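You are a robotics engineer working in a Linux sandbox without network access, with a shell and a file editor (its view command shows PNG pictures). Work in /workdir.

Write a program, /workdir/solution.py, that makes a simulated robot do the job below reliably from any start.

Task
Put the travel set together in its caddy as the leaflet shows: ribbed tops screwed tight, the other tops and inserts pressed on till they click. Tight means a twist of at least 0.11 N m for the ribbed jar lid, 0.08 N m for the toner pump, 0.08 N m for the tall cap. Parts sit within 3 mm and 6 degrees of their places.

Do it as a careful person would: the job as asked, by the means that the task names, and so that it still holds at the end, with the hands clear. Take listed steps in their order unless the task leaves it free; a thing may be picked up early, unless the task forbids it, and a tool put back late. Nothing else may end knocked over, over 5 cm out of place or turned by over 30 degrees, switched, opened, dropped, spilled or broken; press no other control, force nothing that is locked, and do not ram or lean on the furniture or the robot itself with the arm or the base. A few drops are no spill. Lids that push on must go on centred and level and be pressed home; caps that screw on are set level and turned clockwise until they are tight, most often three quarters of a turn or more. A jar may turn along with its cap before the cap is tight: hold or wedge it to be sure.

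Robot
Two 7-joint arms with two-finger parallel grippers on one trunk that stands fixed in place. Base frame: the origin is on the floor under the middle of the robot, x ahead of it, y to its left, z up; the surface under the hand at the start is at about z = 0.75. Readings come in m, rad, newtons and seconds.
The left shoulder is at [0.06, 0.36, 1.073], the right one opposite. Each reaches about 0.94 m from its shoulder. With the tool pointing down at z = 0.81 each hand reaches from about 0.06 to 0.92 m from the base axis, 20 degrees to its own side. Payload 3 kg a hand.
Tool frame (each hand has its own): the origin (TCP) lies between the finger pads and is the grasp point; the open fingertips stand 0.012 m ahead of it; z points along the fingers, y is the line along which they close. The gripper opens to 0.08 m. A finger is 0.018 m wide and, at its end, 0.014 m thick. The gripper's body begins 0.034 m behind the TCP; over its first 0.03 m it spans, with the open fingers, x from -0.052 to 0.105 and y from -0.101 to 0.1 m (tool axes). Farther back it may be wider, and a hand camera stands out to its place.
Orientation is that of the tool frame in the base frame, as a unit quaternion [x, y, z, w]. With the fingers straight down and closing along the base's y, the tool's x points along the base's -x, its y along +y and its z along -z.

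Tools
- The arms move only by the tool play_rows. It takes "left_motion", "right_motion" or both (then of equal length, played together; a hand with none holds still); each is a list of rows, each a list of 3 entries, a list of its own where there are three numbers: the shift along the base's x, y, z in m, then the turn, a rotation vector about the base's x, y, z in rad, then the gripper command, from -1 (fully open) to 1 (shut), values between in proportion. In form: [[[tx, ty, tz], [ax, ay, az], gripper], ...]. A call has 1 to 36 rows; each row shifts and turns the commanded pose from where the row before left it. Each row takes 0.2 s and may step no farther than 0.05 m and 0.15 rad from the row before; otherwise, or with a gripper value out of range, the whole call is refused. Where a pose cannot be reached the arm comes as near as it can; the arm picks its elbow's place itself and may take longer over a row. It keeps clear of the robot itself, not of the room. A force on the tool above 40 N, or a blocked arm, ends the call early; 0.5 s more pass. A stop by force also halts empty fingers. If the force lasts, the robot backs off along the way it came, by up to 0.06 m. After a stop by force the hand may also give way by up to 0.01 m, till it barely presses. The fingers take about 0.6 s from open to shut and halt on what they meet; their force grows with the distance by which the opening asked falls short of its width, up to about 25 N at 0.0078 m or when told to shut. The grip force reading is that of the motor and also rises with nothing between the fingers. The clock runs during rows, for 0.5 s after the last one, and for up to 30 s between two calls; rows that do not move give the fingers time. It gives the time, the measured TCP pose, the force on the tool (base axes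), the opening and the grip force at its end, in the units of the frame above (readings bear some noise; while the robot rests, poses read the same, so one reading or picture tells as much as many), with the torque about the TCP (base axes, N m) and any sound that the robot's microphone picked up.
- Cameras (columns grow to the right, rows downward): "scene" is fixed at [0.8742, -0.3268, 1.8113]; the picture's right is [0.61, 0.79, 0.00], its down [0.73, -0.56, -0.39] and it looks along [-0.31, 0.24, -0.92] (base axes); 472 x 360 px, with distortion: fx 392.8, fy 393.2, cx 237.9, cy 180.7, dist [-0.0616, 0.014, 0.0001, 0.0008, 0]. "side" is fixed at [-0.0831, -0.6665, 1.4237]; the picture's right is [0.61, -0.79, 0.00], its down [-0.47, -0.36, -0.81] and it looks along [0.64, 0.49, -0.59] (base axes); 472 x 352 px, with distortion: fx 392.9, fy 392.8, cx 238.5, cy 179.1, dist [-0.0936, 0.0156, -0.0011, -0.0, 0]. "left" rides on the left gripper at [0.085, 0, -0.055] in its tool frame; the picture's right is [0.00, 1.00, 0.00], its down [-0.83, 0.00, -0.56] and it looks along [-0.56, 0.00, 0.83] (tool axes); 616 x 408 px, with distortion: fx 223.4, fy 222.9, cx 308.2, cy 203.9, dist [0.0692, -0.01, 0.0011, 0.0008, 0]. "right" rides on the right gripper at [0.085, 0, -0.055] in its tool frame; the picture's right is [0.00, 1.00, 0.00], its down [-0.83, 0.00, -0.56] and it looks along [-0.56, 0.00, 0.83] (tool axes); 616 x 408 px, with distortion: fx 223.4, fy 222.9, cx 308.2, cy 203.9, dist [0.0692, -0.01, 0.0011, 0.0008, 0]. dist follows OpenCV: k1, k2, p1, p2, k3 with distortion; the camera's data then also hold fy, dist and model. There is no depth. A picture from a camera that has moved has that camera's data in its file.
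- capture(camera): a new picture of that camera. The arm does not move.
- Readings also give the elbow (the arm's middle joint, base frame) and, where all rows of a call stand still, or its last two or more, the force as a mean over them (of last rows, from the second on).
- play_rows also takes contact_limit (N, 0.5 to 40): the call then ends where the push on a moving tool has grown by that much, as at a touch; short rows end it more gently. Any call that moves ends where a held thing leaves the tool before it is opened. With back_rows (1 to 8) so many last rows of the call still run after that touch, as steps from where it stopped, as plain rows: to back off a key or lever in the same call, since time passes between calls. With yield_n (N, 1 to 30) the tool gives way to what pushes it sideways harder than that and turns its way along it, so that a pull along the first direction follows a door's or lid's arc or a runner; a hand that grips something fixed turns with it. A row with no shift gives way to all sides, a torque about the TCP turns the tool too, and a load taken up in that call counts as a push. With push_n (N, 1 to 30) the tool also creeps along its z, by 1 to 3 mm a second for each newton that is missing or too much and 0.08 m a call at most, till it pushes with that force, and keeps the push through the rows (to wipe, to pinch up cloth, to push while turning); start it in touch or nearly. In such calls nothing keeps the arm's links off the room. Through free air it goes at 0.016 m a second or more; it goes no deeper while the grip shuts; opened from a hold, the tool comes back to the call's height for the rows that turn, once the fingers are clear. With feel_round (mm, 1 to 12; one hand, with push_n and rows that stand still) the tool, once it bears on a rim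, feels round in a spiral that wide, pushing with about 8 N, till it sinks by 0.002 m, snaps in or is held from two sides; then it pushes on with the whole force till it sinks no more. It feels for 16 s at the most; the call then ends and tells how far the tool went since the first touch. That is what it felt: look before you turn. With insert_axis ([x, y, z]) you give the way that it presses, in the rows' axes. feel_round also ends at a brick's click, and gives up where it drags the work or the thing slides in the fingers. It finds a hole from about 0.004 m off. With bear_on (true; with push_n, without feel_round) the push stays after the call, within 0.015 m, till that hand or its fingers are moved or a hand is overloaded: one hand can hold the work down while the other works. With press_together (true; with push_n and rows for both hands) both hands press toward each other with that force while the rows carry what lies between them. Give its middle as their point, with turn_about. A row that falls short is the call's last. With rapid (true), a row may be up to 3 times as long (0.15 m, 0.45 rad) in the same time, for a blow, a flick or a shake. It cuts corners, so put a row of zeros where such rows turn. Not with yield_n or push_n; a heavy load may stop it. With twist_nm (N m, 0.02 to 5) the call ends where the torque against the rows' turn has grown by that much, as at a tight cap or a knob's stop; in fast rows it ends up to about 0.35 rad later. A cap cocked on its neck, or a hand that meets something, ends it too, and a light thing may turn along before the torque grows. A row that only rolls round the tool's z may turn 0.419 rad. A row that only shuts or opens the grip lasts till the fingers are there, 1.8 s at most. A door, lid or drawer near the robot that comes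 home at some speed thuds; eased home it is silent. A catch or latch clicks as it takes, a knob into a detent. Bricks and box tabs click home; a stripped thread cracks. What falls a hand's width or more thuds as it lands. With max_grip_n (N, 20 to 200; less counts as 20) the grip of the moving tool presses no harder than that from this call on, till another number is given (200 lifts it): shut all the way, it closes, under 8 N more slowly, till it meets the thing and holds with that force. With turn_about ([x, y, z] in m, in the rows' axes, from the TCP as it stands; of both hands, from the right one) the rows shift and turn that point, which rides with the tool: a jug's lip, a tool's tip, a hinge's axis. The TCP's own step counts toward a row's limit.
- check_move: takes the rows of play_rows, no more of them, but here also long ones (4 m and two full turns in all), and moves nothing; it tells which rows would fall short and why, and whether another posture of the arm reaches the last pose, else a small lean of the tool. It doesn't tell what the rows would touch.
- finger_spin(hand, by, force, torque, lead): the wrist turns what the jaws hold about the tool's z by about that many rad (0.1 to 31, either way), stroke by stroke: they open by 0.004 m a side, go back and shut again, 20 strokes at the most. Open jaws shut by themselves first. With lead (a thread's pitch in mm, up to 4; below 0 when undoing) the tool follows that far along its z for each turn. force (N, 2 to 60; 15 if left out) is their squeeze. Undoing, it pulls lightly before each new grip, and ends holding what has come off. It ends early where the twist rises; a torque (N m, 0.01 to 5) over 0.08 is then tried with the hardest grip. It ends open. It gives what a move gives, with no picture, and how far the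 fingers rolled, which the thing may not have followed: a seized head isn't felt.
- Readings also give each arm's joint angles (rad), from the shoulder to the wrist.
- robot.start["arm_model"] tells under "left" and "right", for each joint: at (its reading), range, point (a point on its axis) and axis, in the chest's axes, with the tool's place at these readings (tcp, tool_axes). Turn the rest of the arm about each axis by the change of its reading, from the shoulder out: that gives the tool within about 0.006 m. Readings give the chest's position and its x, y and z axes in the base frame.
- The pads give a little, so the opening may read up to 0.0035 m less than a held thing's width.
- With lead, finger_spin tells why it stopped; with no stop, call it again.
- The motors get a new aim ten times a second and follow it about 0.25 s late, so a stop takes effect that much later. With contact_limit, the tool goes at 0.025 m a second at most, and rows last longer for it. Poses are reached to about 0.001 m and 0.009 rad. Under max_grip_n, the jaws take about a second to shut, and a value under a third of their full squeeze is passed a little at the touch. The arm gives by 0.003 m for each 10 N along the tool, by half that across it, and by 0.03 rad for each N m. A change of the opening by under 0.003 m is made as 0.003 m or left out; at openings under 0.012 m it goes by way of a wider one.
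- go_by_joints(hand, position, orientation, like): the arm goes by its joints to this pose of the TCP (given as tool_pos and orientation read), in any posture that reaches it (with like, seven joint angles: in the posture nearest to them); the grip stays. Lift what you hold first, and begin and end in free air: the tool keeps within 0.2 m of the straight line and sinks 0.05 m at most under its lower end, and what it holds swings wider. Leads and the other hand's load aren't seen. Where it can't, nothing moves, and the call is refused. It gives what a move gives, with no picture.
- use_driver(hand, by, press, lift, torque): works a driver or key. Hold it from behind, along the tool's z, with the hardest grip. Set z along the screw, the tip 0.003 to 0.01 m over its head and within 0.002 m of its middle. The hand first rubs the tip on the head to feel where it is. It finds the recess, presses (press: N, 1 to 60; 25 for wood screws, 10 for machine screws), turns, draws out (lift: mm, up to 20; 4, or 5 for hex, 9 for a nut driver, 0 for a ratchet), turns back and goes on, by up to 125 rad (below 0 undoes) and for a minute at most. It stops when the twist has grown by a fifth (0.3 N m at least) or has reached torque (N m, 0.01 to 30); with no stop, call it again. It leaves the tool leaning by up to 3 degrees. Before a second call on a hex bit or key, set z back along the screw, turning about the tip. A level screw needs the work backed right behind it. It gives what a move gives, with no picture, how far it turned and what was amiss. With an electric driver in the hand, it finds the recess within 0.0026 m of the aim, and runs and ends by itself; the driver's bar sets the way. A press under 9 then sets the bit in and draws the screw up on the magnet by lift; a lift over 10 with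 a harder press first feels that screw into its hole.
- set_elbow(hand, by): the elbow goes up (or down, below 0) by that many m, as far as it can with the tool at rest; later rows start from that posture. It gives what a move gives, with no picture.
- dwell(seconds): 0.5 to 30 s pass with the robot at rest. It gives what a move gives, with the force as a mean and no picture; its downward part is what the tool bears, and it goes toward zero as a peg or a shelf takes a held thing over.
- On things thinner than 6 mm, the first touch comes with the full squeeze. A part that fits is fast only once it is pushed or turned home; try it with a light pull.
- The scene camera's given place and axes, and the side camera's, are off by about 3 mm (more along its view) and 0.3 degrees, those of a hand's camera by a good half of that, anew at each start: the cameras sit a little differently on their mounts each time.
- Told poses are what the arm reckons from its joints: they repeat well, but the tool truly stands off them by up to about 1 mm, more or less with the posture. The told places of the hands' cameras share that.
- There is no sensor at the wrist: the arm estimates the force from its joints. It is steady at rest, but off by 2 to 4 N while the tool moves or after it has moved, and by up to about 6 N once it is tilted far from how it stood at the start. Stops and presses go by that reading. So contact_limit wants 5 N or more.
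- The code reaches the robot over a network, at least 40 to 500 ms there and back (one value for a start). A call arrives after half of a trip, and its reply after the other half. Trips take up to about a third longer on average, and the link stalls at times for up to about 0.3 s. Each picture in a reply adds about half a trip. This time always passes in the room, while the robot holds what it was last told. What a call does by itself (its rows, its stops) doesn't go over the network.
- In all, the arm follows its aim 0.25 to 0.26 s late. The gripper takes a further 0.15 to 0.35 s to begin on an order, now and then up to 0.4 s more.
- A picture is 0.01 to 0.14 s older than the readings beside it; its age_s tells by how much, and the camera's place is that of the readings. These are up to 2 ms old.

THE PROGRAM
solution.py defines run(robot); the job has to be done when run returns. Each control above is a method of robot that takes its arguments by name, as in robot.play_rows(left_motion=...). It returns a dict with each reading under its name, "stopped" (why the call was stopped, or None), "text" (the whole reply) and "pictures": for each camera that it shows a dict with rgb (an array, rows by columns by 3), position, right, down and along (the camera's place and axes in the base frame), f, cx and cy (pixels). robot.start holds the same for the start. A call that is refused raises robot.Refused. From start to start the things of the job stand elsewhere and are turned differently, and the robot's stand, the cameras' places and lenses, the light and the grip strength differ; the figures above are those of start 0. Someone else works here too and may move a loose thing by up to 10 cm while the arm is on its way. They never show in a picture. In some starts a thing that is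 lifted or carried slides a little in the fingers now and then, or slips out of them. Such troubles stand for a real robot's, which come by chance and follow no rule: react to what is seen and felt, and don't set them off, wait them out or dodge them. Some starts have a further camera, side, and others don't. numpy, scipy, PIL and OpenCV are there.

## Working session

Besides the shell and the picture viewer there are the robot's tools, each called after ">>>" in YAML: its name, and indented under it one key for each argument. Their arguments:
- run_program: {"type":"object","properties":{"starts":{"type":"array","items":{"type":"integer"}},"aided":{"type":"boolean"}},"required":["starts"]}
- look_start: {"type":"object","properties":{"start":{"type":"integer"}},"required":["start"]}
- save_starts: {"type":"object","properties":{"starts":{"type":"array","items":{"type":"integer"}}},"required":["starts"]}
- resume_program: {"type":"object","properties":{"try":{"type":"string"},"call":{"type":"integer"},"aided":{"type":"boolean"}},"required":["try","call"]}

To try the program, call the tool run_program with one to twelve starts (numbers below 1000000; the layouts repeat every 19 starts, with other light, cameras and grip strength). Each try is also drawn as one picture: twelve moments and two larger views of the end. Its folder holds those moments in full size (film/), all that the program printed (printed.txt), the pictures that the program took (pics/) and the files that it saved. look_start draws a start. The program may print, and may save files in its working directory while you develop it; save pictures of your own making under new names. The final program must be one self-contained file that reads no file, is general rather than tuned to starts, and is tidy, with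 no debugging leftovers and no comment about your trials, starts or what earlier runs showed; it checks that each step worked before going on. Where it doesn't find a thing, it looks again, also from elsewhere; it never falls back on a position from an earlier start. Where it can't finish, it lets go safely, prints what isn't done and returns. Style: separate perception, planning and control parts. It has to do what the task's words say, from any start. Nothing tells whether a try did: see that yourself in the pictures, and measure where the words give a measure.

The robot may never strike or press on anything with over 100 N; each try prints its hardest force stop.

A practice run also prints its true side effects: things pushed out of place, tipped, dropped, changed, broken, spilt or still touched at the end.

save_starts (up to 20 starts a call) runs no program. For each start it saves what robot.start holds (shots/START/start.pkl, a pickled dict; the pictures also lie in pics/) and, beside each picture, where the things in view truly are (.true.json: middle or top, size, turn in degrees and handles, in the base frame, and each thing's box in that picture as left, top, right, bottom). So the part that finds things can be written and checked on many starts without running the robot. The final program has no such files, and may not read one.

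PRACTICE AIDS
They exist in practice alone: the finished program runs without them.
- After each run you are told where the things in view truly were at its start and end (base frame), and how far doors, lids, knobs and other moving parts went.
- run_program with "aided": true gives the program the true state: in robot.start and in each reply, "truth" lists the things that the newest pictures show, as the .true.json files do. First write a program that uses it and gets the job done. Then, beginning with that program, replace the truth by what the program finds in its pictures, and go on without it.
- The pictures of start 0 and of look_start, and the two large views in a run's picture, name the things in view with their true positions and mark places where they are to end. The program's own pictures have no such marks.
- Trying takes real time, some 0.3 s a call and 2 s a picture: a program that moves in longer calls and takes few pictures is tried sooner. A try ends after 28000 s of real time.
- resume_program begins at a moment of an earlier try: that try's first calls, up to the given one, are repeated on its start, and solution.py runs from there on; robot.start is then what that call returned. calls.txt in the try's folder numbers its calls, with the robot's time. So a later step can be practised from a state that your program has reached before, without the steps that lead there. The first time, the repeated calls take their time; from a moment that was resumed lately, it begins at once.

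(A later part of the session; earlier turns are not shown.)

View /workdir/tmp/a.png

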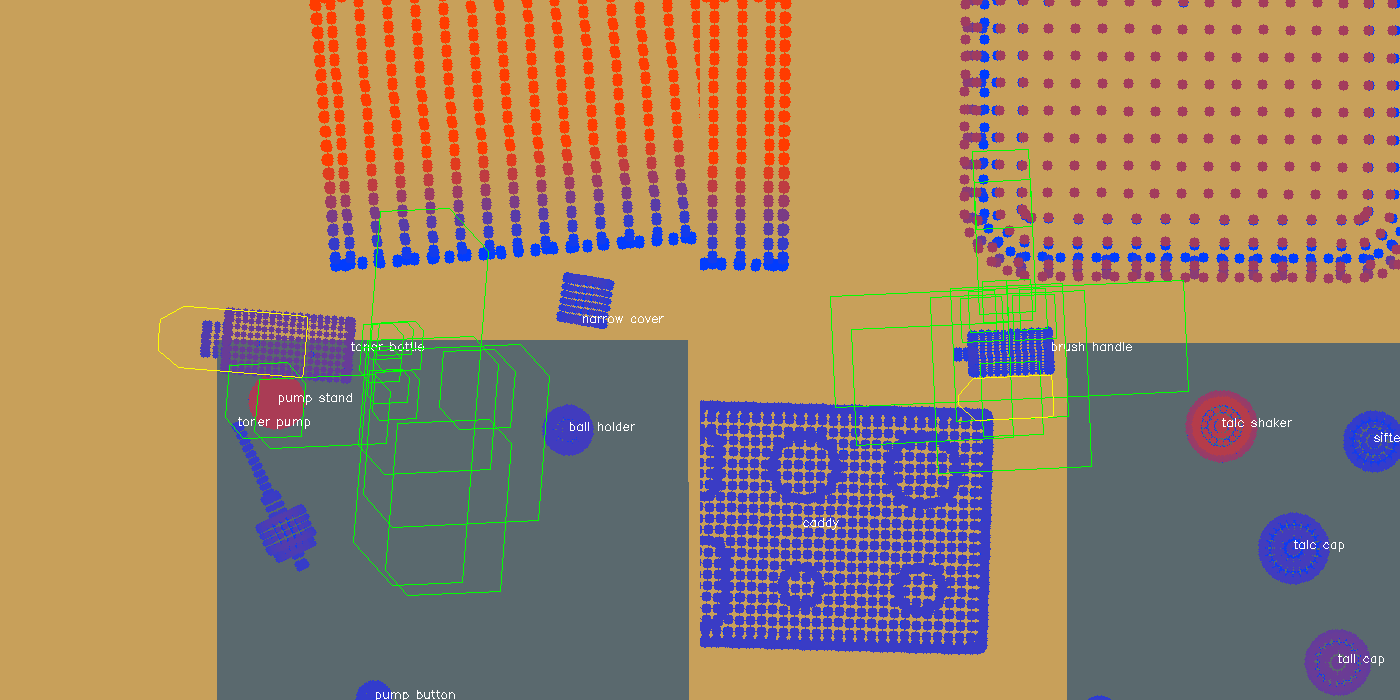

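```bash
cd /workdir && ls && wc -l src/*.py
```

```text
b2.tmpl
base.py
calib1.py
data.py
det_all.sh
dev.py
drawscene.py
e1.py
e10.py
e11.py
e2.py
e3.py
e4.py
e5.py
e6.py
e7.py
e8.py
e9.py
ed.py
good.py
lib.py
lib_truth.py
logv.py
mk.sh
mock_all.sh
pics
plan_all.sh
runs
scr.py
shape_fit.py
shots
solution.py
src
start0
summ.py
t.py
t2.py
t_bare.py
t_col0.py
t_col1.py
t_colfit.py
t_colplot.py
t_det.py
t_diag.py
t_grip.py
t_map.py
t_mock.py
t_over.py
t_pad.py
t_plan.py
t_shape.py
t_show.py
t_val.py
tmp
up.py
xp.py
z_dev.py
   131 src/a_geometry.py
   186 src/b1_shapes.py
    71 src/b2_parts.py
    11 src/b3_gripper.py
    27 src/b4_colours.py
    59 src/b5_job.py
   103 src/c1_camera.py
   126 src/c2_fit.py
   180 src/c3_search.py
   177 src/c4_find.py
   127 src/c5_scene.py
   164 src/c6_observer.py
   114 src/d1_kinematics.py
   483 src/d2_planner.py
   164 src/e1_arm.py
   473 src/e2_assembler.py
  2596 total
```

```bash
cd /workdir && cat src/a_geometry.py src/b*.py
```

```text
"""Puts the travel set together in its caddy.

The file has five parts: geometry, the models of the parts, perception, planning and control.
Poses are 4 x 4 matrices in the base frame. A part's origin is the middle of its foot and its z axis points to its top.
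"""
import copy
import itertools
from dataclasses import dataclass, field
from functools import cache, cached_property

import cv2
import numpy as np
from scipy.spatial import cKDTree
from scipy.spatial.transform import Rotation

cv2.setNumThreads(1)

# ======================================================================================================================
# Geometry
# ======================================================================================================================

MM = 1e-3
DEG = np.pi / 180
UP = np.array([0.0, 0.0, 1.0])
HANDS = ("left", "right")


def unit(v):
    v = np.asarray(v, float)
    return v / np.maximum(np.linalg.norm(v, axis=-1, keepdims=True), 1e-12)


def turn(rotvec):
    return Rotation.from_rotvec(rotvec).as_matrix()


def rotvec_of(R):
    return Rotation.from_matrix(R).as_rotvec()


def pose(R=None, p=(0, 0, 0)):
    T = np.eye(4)
    if R is not None:
        T[:3, :3] = R
    T[:3, 3] = p
    return T


def rigid(T):
    """The pose without the rounding errors that have gathered in its axes."""
    return pose(Rotation.from_matrix(T[:3, :3]).as_matrix(), T[:3, 3])


def inverse(T):
    return pose(T[:3, :3].T, -T[:3, :3].T @ T[:3, 3])


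def apply(T, points):
    return np.asarray(points, float) @ T[:3, :3].T + T[:3, 3]


def shifted(T, by):
    return pose(T[:3, :3], T[:3, 3] + by)


def raised(T, by):
    return shifted(T, by * UP)


def backed_off(T, by):
    return shifted(T, -by * T[:3, 2])


def spun(T, count):
    """The pose turned about its own z axis in so many even steps."""
    return np.array([T @ pose(turn(angle * UP)) for angle in np.arange(count) * 2 * np.pi / count])


def turned_about(T, rotvec, pivot):
    R = turn(rotvec)
    return pose(R @ T[:3, :3], R @ (T[:3, 3] - pivot) + pivot)


def swing(a, b):
    """The smallest rotation vector that takes direction a to direction b."""
    axis = np.cross(a, b)
    if np.linalg.norm(axis) < 1e-9 and np.dot(a, b) < 0:
        return np.pi * unit(np.cross(a, [0.3, 0.5, 0.8]))
    return unit(axis) * np.arctan2(np.linalg.norm(axis), np.dot(a, b))


def angle_between(a, b):
    return float(np.arccos(np.clip(np.dot(unit(a), unit(b)), -1, 1)))


def turn_between(A, B):
    return float(np.linalg.norm(rotvec_of(B[:3, :3] @ A[:3, :3].T)))


def differ(A, B):
    return np.abs(A - B).max() > 1e-4


def heading(v):
    return float(np.arctan2(v[1], v[0]))


def level(angle):
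    return np.array([np.cos(angle), np.sin(angle), 0.0])


def wrapped(angle, period=2 * np.pi):
    return (angle + period / 2) % period - period / 2


def pointing_down(yaw=0.0, lean=0.0):
    """Tool axes with the fingers down. At yaw 0 the camera looks away from the robot; lean lowers its gaze."""
    return turn(yaw * UP) @ turn([0, lean, 0]) @ np.diag([-1.0, 1.0, -1.0])


def blend(A, B, t):
    """The pose a fraction t of the way from A to B."""
    return pose(turn(t * rotvec_of(B[:3, :3] @ A[:3, :3].T)) @ A[:3, :3], A[:3, 3] + t * (B[:3, 3] - A[:3, 3]))


def box_distance(points, low, high):
    """Signed distance of points to an axis-parallel box."""
    d = np.maximum(low - points, points - high)
    return np.linalg.norm(np.maximum(d, 0), axis=-1) + np.minimum(d.max(-1), 0)


# ======================================================================================================================
# Models of the parts
# ======================================================================================================================


class Lathe:
    """A profile of (radius, height) in mm, swept round the z axis, or round a rectangular core for a square body.

    The profile runs from the underside up the outside to the top. A hollow lathe only lends its rims as edges.
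    """

    CELL = 0.25 * MM
    BORDER = 6 * MM

    def __init__(self, profile, core=(0, 0), centre=(0, 0), hollow=False):
        self.profile = np.array(profile, float) * MM
        self.core, self.centre, self.hollow = np.array(core) * MM, np.array(centre) * MM, hollow
        steps = np.diff(self.profile, axis=0)
        self.lengths = np.linalg.norm(steps, axis=1)
        self.normals = unit(np.c_[steps[:, 1], -steps[:, 0]])
        self.radius = self.profile[:, 0].max()
        self._field = None

    def perimeter(self, radius, spacing):
        """Points on the core and outward directions, about evenly spaced round a section of that radius."""
        count = max(3, int(round(np.pi / 2 * radius / spacing)))
        bases, ways = [], []
        for quarter in range(4):
            angles = (quarter + (np.arange(count) + 0.5) / count) * np.pi / 2
            arc = np.c_[np.cos(angles), np.sin(angles)]
            corner, following = self.core * np.sign(arc[0]), self.core * np.sign([-arc[0, 1], arc[0, 0]])
            flat = int(round(np.linalg.norm(following - corner) / spacing))
            bases += [np.tile(corner, (count, 1)), corner + np.outer((np.arange(flat) + 0.5) / max(flat, 1), following - corner)]
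            ways += [arc, np.tile(level((quarter + 1) * np.pi / 2)[:2], (flat, 1))]
        return np.vstack(bases) + self.centre, np.vstack(ways)

    def distance(self, points):
        """Signed distance of points to the solid."""
        low = self.profile[:, 1].min() - self.BORDER
        if self._field is None:
            r, z = np.meshgrid(np.arange(0, self.radius + self.BORDER, self.CELL),
                               np.arange(low, self.profile[:, 1].max() + self.BORDER, self.CELL), indexing="ij")
            outline = (np.vstack([self.profile, self.profile[::-1] * [-1, 1]]) / MM).astype(np.float32)
            inside = [cv2.pointPolygonTest(outline, (a, b), True) for a, b in zip(r.ravel() / MM, z.ravel() / MM)]
            self._field = -MM * np.array(inside, np.float32).reshape(r.shape)
        x = np.maximum(np.abs(points[..., 0] - self.centre[0]) - self.core[0], 0)
        y = np.maximum(np.abs(points[..., 1] - self.centre[1]) - self.core[1], 0)
        i, j = np.sqrt(x * x + y * y) / self.CELL, (points[..., 2] - low) / self.CELL
        ci, cj = np.minimum(i, self._field.shape[0] - 1), np.clip(j, 0, self._field.shape[1] - 1)
        return self._field[(ci + 0.5).astype(int), (cj + 0.5).astype(int)] + np.hypot(i - ci, j - cj) * self.CELL

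    def surface(self, spacing):
        """Points on the surface, their normals and the area that each stands for."""
        points, normals, areas = [], [], []
        for a, b, normal, length in zip(self.profile[:-1], self.profile[1:], self.normals, self.lengths):
            rows = max(1, int(round(length / spacing)))
            for r, z in a + np.outer((np.arange(rows) + 0.5) / rows, b - a):
                bases, ways = self.perimeter(r, spacing)
                points.append(np.c_[bases + r * ways, np.full(len(ways), z)])
                normals.append(np.c_[normal[0] * ways, np.full(len(ways), normal[1])])
                areas.append(np.full(len(ways), (2 * np.pi * r + 4 * self.core.sum()) * length / rows / len(ways)))
        if self.core.all():
            counts = np.ceil(2 * self.core / spacing).astype(int)
            face = (np.array(list(np.ndindex(*counts))) + 0.5) / counts * 2 * self.core - self.core
            for (_, z), way in ((self.profile[0], -UP), (self.profile[-1], UP)):
                points.append(np.c_[face, np.full(len(face), z)])
                normals.append(np.tile(way, (len(face), 1)))
                areas.append(np.full(len(face), 4 * self.core.prod() / len(face)))
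        return np.vstack(points), np.vstack(normals), np.concatenate(areas)

    def filled(self):
        """The lathe with its bores closed."""
        heights = self.profile[:, 1]
        first, last = np.flatnonzero(heights == heights.min())[-1], heights.argmax()
        wall = [point for point in self.profile[first:last + 1] if point[0] > 0]
        return Lathe(np.array([(0, heights.min()), *wall, (0, heights.max())]) / MM, self.core / MM)

    def lifted(self, by):
        return Lathe((self.profile + [0, by]) / MM, self.core / MM, self.centre / MM, self.hollow)

    def rims(self, spacing):
        """For the points round each corner of the profile: place, tangent, normals of both faces, convex, sharp."""
        rows = []
        for (r, z), before, after in zip(self.profile[1:-1], self.normals[:-1], self.normals[1:]):
            bases, ways = self.perimeter(r, spacing)
            ones = np.ones(len(ways))
            sharp = before @ after < 0.6 or (min(abs(before[1]), abs(after[1])) < 0.2 and before @ after < 0.8)
            rows.append(np.c_[bases + r * ways, z * ones, -ways[:, 1], ways[:, 0], 0 * ones,
                              before[0] * ways, before[1] * ones, after[0] * ways, after[1] * ones,
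                              (before[0] * after[1] > before[1] * after[0]) * ones, sharp * ones])
        return np.vstack(rows)

    def limbs(self, eye, spacing):
        """Place, tangent and normal of points where the sight from the eye grazes the outer wall."""
        rows = []
        for a, b, (out, up), length in zip(self.profile[:-1], self.profile[1:], self.normals, self.lengths):
            if out < 0.1 or self.hollow:
                continue
            count = max(1, int(round(length / spacing)))
            line = a + np.outer((np.arange(count) + 0.5) / count, b - a)
            for side in (-1, 1):
                base, way = self.centre, None
                for _ in range(3 if self.core.any() else 1):
                    sight = eye[:2] - base
                    cosine = (out * a[0] - up * (eye[2] - a[1])) / (out * np.hypot(*sight) + 1e-9)
                    way = level(heading(sight) + side * np.arccos(cosine))[:2] if abs(cosine) < 1 else None
                    if way is None:
                        break
                    base = self.centre + self.core * np.sign(way)
                if way is not None:
                    rows.append(np.c_[base + line[:, :1] * way, line[:, 1],
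                                      np.tile([*(-up * way), out, *(out * way), up], (count, 1))])
        return rows


class Shape:
    """A body made of lathes. Its paint lists materials, each with the height in mm up to which it reaches."""

    def __init__(self, *lathes, paint, spacing=2.5 * MM):
        self.lathes, self.paint, self.spacing = lathes, paint, spacing
        self.solids = [lathe for lathe in lathes if not lathe.hollow]
        self.height = max(lathe.profile[:, 1].max() for lathe in self.solids)
        self.half_width = max(lathe.radius + lathe.core.max() for lathe in self.solids)
        self.radius = max(lathe.radius + np.linalg.norm(lathe.core) for lathe in self.solids)
        self.square = self.solids[0].core.any()
        self.bore = self.solids[0].profile[1, 0] * (self.solids[0].profile[0, 1] > 0)
        self.middle = np.array([0, 0, self.height / 2])
        self.reach = np.hypot(self.radius, self.height / 2)
        self.rims = np.vstack([lathe.rims(spacing) for lathe in lathes])
        self.points, self.normals, self.areas, self.coats = self.skin(1.6 * spacing)
        self.heart = self.areas @ self.points / self.areas.sum()
        self.cloud = np.vstack([self.rims[self.rims[:, 12] > 0, :3], self.points])

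    def skin(self, spacing):
        """Points on the outside, with their normals, the areas that they stand for and their places in the paint."""
        filled = [lathe.filled() for lathe in self.solids]
        points, normals, areas = map(np.concatenate, zip(*(lathe.surface(spacing) for lathe in filled)))
        outer = np.min([lathe.distance(points + 0.8 * MM * normals) for lathe in filled], axis=0) > 0.3 * MM
        coats = np.searchsorted([top for _, top in self.paint[:-1]], points[outer, 2] / MM)
        return points[outer], normals[outer], areas[outer], coats

    @cached_property
    def sparse_skin(self):
        return self.skin(np.sqrt(self.areas.sum() / (150 if self.reach < 0.1 else 500)))

    @cached_property
    def sparse_cloud(self):
        """Points on the outside, close enough together for no finger to fit between them."""
        cell = 4 * MM if self.reach < 0.1 else 9 * MM
        return self.cloud[np.unique(np.round(self.cloud / cell), axis=0, return_index=True)[1]]

    def width(self, height, within):
        """The greatest width near a height."""
        return 2 * self.cloud[np.abs(self.cloud[:, 2] - height) < within, 1].max(initial=0)

    def distance(self, points):
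        return np.min([lathe.distance(points) for lathe in self.solids], axis=0)

    def hides(self, points, eye, margin=-0.2 * MM, step=1.0 * MM, skip=0.8 * MM):
        """Which points the body hides from the eye (all in its own frame)."""
        ways = unit(eye - points)
        along = ((self.middle - points) * ways).sum(1)
        spare = (self.reach + 2 * MM) ** 2 - ((self.middle - points) ** 2).sum(1) + along ** 2
        half = np.sqrt(np.maximum(spare, 0))
        near = np.flatnonzero((spare > 0) & (along + half > skip))
        hidden = np.zeros(len(points), bool)
        if len(near):
            first = np.maximum(along - half, skip)[near, None]
            fractions = np.linspace(0, 1, int(np.clip(1.5 * self.reach / step, 8, 40))) ** 1.5
            reach = first + ((along + half)[near, None] - first) * fractions
            hidden[near] = (self.distance(points[near, None] + reach[..., None] * ways[near, None]) < margin).any(1)
        return hidden

    def edges(self, eye):
        """The edges seen from the eye: places, tangents, outward normals, and which are outlines, not creases."""
        place, tangent, before, after = (self.rims[:, i:i + 3] for i in (0, 3, 6, 9))
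        sight = eye - place
        faces_before, faces_after = (before * sight).sum(1) > 0, (after * sight).sum(1) > 0
        outline = (faces_before != faces_after) & (self.rims[:, 12] > 0)
        crease = (self.rims[:, 13] > 0) & (self.rims[:, 12] > 0) & faces_before & faces_after
        keep = outline | crease
        rows = np.vstack([np.c_[place, tangent, unit(before + after)][keep]]
                         + [limb for lathe in self.lathes for limb in lathe.limbs(eye, self.spacing)])
        is_outline = np.r_[outline[keep], np.ones(len(rows) - keep.sum(), bool)]
        seen = ~self.hides(rows[:, :3], eye)
        return rows[seen, :3], rows[seen, 3:6], rows[seen, 6:], is_outline[seen]


def cap(radius, height, bore, depth, bevel, dome=0.0):
    """A cap that is open below, with a bevelled and perhaps domed top."""
    crown = [(0.5 * radius, height - 0.25 * dome)] if dome else []
    return Lathe([(0, depth), (bore, depth), (bore, 0), (radius, 0), (radius, height - dome - bevel),
                  (radius - bevel, height - dome), *crown, (0, height)])


def body(half, corner, height, foot, shoulder):
    """A square body with rounded corners and a bevelled foot and shoulder; without a corner, a round one."""
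    corner = corner or half
    return Lathe([(0, 0), (corner - foot, 0), (corner, foot), (corner, height - shoulder), (corner - shoulder, height),
                  (0, height)], core=(half - corner, half - corner))


def tube(foot, top, radius, bore, floor):
    return Lathe([(0, foot), (radius, foot), (radius, top), (bore, top), (bore, floor), (0, floor)])


def steps(*sections):
    """Cylinders on top of each other, each given by its radius and the height of its top."""
    feet = [0] + [top for _, top in sections]
    return Lathe([(0, 0), *((r, z) for (r, top), foot in zip(sections, feet) for z in (foot, top)), (0, feet[-1])])


def well(name, radius, flat=0):
    return Lathe([(radius + 3, 22.4), (radius, 22.4), (radius, 6)], (flat, flat), WELLS[name], hollow=True)


def painted(material, *lathes, **more):
    return Shape(*lathes, paint=[(material, None)], **more)


TABLE = 0.75
MAT = 0.756
WELL_FLOOR = 6 * MM
WELLS = {"toner bottle": (-68, 34), "roller bottle": (0, 34), "talc shaker": (68, 34),
         "square jar": (-68, -34), "lip balm": (0, -34), "brush handle": (68, -34)}

SHAPES = {
    "caddy": painted("cream", Lathe([(0, 0), (3.5, 0), (3.6, 21.8), (0, 22.4)], core=(101, 64)),
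                     well("toner bottle", 9.1, 9.5), well("roller bottle", 18.3), well("talc shaker", 19.7),
                     well("square jar", 11.8, 12.9), well("lip balm", 10.7), well("brush handle", 12.7), spacing=4 * MM),
    "leaflet": painted("paper", Lathe([(0, 0), (1, 0), (1, 298), (0, 298)], core=(0.01, 208)), spacing=10 * MM),
    "basket": Shape(Lathe([(0, 0), (29, 0), (40, 62.2), (0, 64)], core=(125, 91.9)), paint=[("wicker", 60), ("wares", None)],
                    spacing=10 * MM),
    "mat": painted("mat", Lathe([(0, 0), (1, 0), (1, 6), (0, 6)], core=(118.2, 133.3)), spacing=8 * MM),
    "pump stand": painted("mat", tube(0, 61, 13.3, 5.8, 5)),
    "square jar": painted("maroon", body(23.6, 10.9, 31.9, 0.9, 0.5), tube(28, 40.7, 19.5, 16.9, 33)),
    "toner bottle": painted("teal", body(17.4, 7.1, 71.5, 0.8, 0.3), tube(70, 83.6, 9.1, 7.2, 75)),
    "jar lid": painted("pink", cap(23.8, 23, 21, 20, 0.3, 0.3)),
    "talc shaker": painted("navy", body(18.9, 0, 55.4, 0.6, 2.6), tube(54, 65.2, 15.3, 13.5, 59)),
    "roller bottle": painted("orange", body(17.2, 0, 55.4, 0.9, 0.3), tube(52, 64.6, 13.1, 11.1, 57)),
    "tall cap": painted("peach", cap(17.2, 37, 15, 33, 1.9, 1.1)),
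    "talc cap": painted("sky", cap(18.7, 21.3, 16.3, 19, 0.8, 1)),
    "cream refill": Shape(body(16.4, 0, 46.8, 1.6, 0.3), paint=[("white", 46), ("pink", None)]),
    "brush handle": painted("green", body(11.8, 0, 45.5, 0.5, 0.8), tube(43, 53.8, 2.5, 0.1, 50)),
    "brush head": Shape(steps((15.9, 8.5), (13.6, 12.5), (12.1, 24.1)), paint=[("green", 14), ("bristle", None)]),
    "lip balm": Shape(body(9.7, 0, 32.2, 0.9, 0.8), steps((8.1, 43.9), (6.7, 49)), paint=[("yellow", 46), ("wax", None)]),
    "toner pump": painted("white", steps((1.8, 44.7), (4.3, 57.9), (13.6, 74.1), (10.8, 79.6), (2.2, 89))),
    "sifter": painted("cream", steps((12.8, 5.3), (15.9, 14.7))),
    "balm cap": painted("yellow", cap(10.2, 23, 8.8, 20, 0.6), spacing=2 * MM),
    "pump button": painted("teal", cap(8.8, 14.5, 2.7, 9, 0.6, 0.6), spacing=2 * MM),
    "roller ball": painted("white", Lathe([(10 * np.sin(a).round(6), 10 - 10 * np.cos(a)) for a in np.linspace(0, np.pi, 15)]),
                           spacing=2 * MM),
    "ball holder": painted("grey", steps((10.3, 10)), tube(7.3, 19.7, 12.9, 10.5, 12), spacing=2 * MM),
    "wide cover": Shape(cap(15.8, 25.2, 14.6, 20, 0.4), paint=[("haze", 22), ("frost", None)]),
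    "narrow cover": Shape(cap(13, 24.7, 12.1, 22, 0.4), paint=[("haze", 24), ("frost", None)]),
}
SHAPES["left mat"] = SHAPES["right mat"] = SHAPES["mat"]


def gripper_boxes(opening):
    """Lower and upper corners of boxes that make up a gripper, in its tool frame; the two fingertips come first."""
    half = opening / MM / 2
    finger = [(-9, half, -7, 9, half + 14, 12), (-10, half + 7, -20, 10, half + 22, -7), (-11, half + 3, -34, 11, half + 27, -20)]
    boxes = [box for x0, y0, z0, x1, y1, z1 in finger for box in ((x0, y0, z0, x1, y1, z1), (x0, -y1, z0, x1, -y0, z1))]
    boxes += [(-21, -101, -105, 21, 101, -34), (-32, -32, -107, 32, 32, -60), (-52, -17, -80, -21, 17, -43),
              (75, -16, -82, 110, 16, -48), (30, -16, -100, 100, 16, -72), (-44, -44, -160, 44, 44, -107),
              (-28, -90, -150, 28, 0, -110)]
    return np.array(boxes, float).reshape(-1, 2, 3) * MM


# The look of each material as one or two clouds of tones (redness, blueness, brightness), all in hundredths:
# their middle, their spreads, and the correlations red-blue, red-bright and blue-bright.
MATERIALS = {
    "bristle": [(1, -11, 500, 3, 3, 23, 24, 33, 45)],
    "cream": [(9, -27, 431, 7, 8, 24, -88, -22, 35), (5, -20, 513, 2, 3, 19, -39, -24, 37)],
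    "frost": [(2, -12, 492, 5, 6, 13, -88, -35, 37), (-6, -5, 496, 2, 2, 14, -17, 19, -1)],
    "green": [(-31, -42, 392, 8, 11, 23, -45, 29, -2), (-26, -38, 460, 10, 11, 23, 92, 55, 54)],
    "grey": [(16, -26, 417, 7, 12, 39, -89, -60, 53), (-3, -3, 444, 3, 3, 40, -40, 31, -2)],
    "haze": [(6, -16, 480, 6, 8, 19, -92, -56, 55), (-8, -3, 463, 3, 3, 12, -66, 20, -12)],
    "maroon": [(61, 4, 423, 15, 4, 45, 47, -74, -36)],
    "mat": [(-14, 3, 463, 2, 2, 19, -11, -5, 11)],
    "navy": [(-34, 27, 403, 10, 7, 37, -87, 58, -58)],
    "orange": [(90, -85, 326, 10, 16, 24, 52, -75, -62), (58, -56, 426, 8, 12, 30, -85, -37, 21)],
    "paper": [(11, -25, 464, 10, 9, 22, -17, 3, -9), (4, -12, 511, 2, 2, 17, -34, -21, 36)],
    "peach": [(38, -44, 426, 6, 8, 25, -89, 36, -27), (35, -44, 492, 5, 7, 20, -82, -55, 46)],
    "pink": [(37, -2, 430, 5, 4, 23, -61, 47, -15), (31, -1, 511, 6, 2, 17, 21, -37, -1)],
    "sky": [(-21, 16, 491, 3, 3, 31, -65, 49, -35)],
    "teal": [(-65, -4, 404, 18, 4, 38, -38, 42, 3)],
    "wares": [(2, -12, 487, 3, 4, 50, -46, -57, 50), (13, 23, 497, 7, 16, 26, 95, -63, -62)],
    "wax": [(7, -26, 519, 4, 7, 23, -78, -57, 68)],
    "white": [(1, -10, 462, 4, 4, 23, -70, 26, -26), (1, -9, 519, 2, 3, 21, -34, 3, 19)],
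    "wicker": [(16, -25, 384, 5, 9, 38, -68, -78, 65)],
    "wood": [(37, -93, 411, 3, 14, 31, -65, -3, 14), (37, -90, 449, 3, 13, 16, -56, -26, 17)],
    "yellow": [(19, -94, 415, 5, 21, 23, -82, -2, 1), (16, -86, 490, 3, 23, 19, -73, -49, 42)],
}


@dataclass
class Step:
    """Where a part goes and how it is handled. Lengths are given in mm and kept in m."""

    onto: str  # what it goes into or onto
    fit: str  # "loose", "click" or "screw"
    seat: float  # the height of its foot above the foot of that
    travel: float  # how far above its seat it is let go, or meets its catch or its thread
    width: float  # its width where it is held
    hold: float  # the height of the TCP above its foot when it is held from above
    turns: float = 0.0  # the length of its thread

    def __post_init__(self):
        self.seat, self.travel, self.width, self.hold = np.array([self.seat, self.travel, self.width, self.hold]) * MM


# In the order of the leaflet.
STEPS = {
    "brush handle": Step("caddy", "loose", 6, 0, 23.6, 38),
    "lip balm": Step("caddy", "loose", 6, 0, 19.4, 32),
    "square jar": Step("caddy", "loose", 6, 0, 47.2, 33),
    "brush head": Step("brush handle", "click", 45.5, 6.5, 31.2, 15),
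    "cream refill": Step("square jar", "loose", 3.5, 4, 32.8, 48),
    "wide cover": Step("brush head", "click", 3.5, 1.5, 31.6, 20),
    "balm cap": Step("lip balm", "click", 31.6, 1.5, 20.4, 19),
    "jar lid": Step("square jar", "screw", 32.3, 3.4, 47.6, 19, 1.25),
    "talc shaker": Step("caddy", "loose", 6, 0, 37.8, 45),
    "roller bottle": Step("caddy", "loose", 6, 0, 34.4, 45),
    "toner bottle": Step("caddy", "loose", 6, 0, 34.8, 60),
    "sifter": Step("talc shaker", "click", 59.8, 1, 31.8, 20),
    "ball holder": Step("roller bottle", "click", 56.7, 6.2, 25.8, 22),
    "toner pump": Step("toner bottle", "screw", 14, 4.5, 27.2, 75, 1.5),
    "talc cap": Step("talc shaker", "click", 59.8, 1.2, 37.4, 18),
    "roller ball": Step("ball holder", "loose", 10, 5, 20, 19),
    "pump button": Step("toner pump", "click", 79.2, 1.2, 17.6, 16),
    "tall cap": Step("roller bottle", "screw", 56, 3.5, 34.4, 29, 1.25),
    "narrow cover": Step("toner pump", "click", 73.8, 1.4, 26, 20),
}


def carriers(name):
    """The part and those that carry it, down to the one that stands in the caddy."""
    onto = STEPS[name].onto
    return [name] + ([] if onto == "caddy" else carriers(onto))


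@cache
def stacked(names):
    """One shape for parts that have been put together; the first of them stands in the caddy."""
    lifts = [sum(STEPS[part].seat for part in carriers(name)[:-1]) for name in names]
    return Shape(*(lathe.lifted(lift) for name, lift in zip(names, lifts) for lathe in SHAPES[name].lathes),
                 paint=SHAPES[names[0]].paint)


FIXTURES = ("left mat", "right mat", "leaflet", "basket", "caddy", "pump stand")
```

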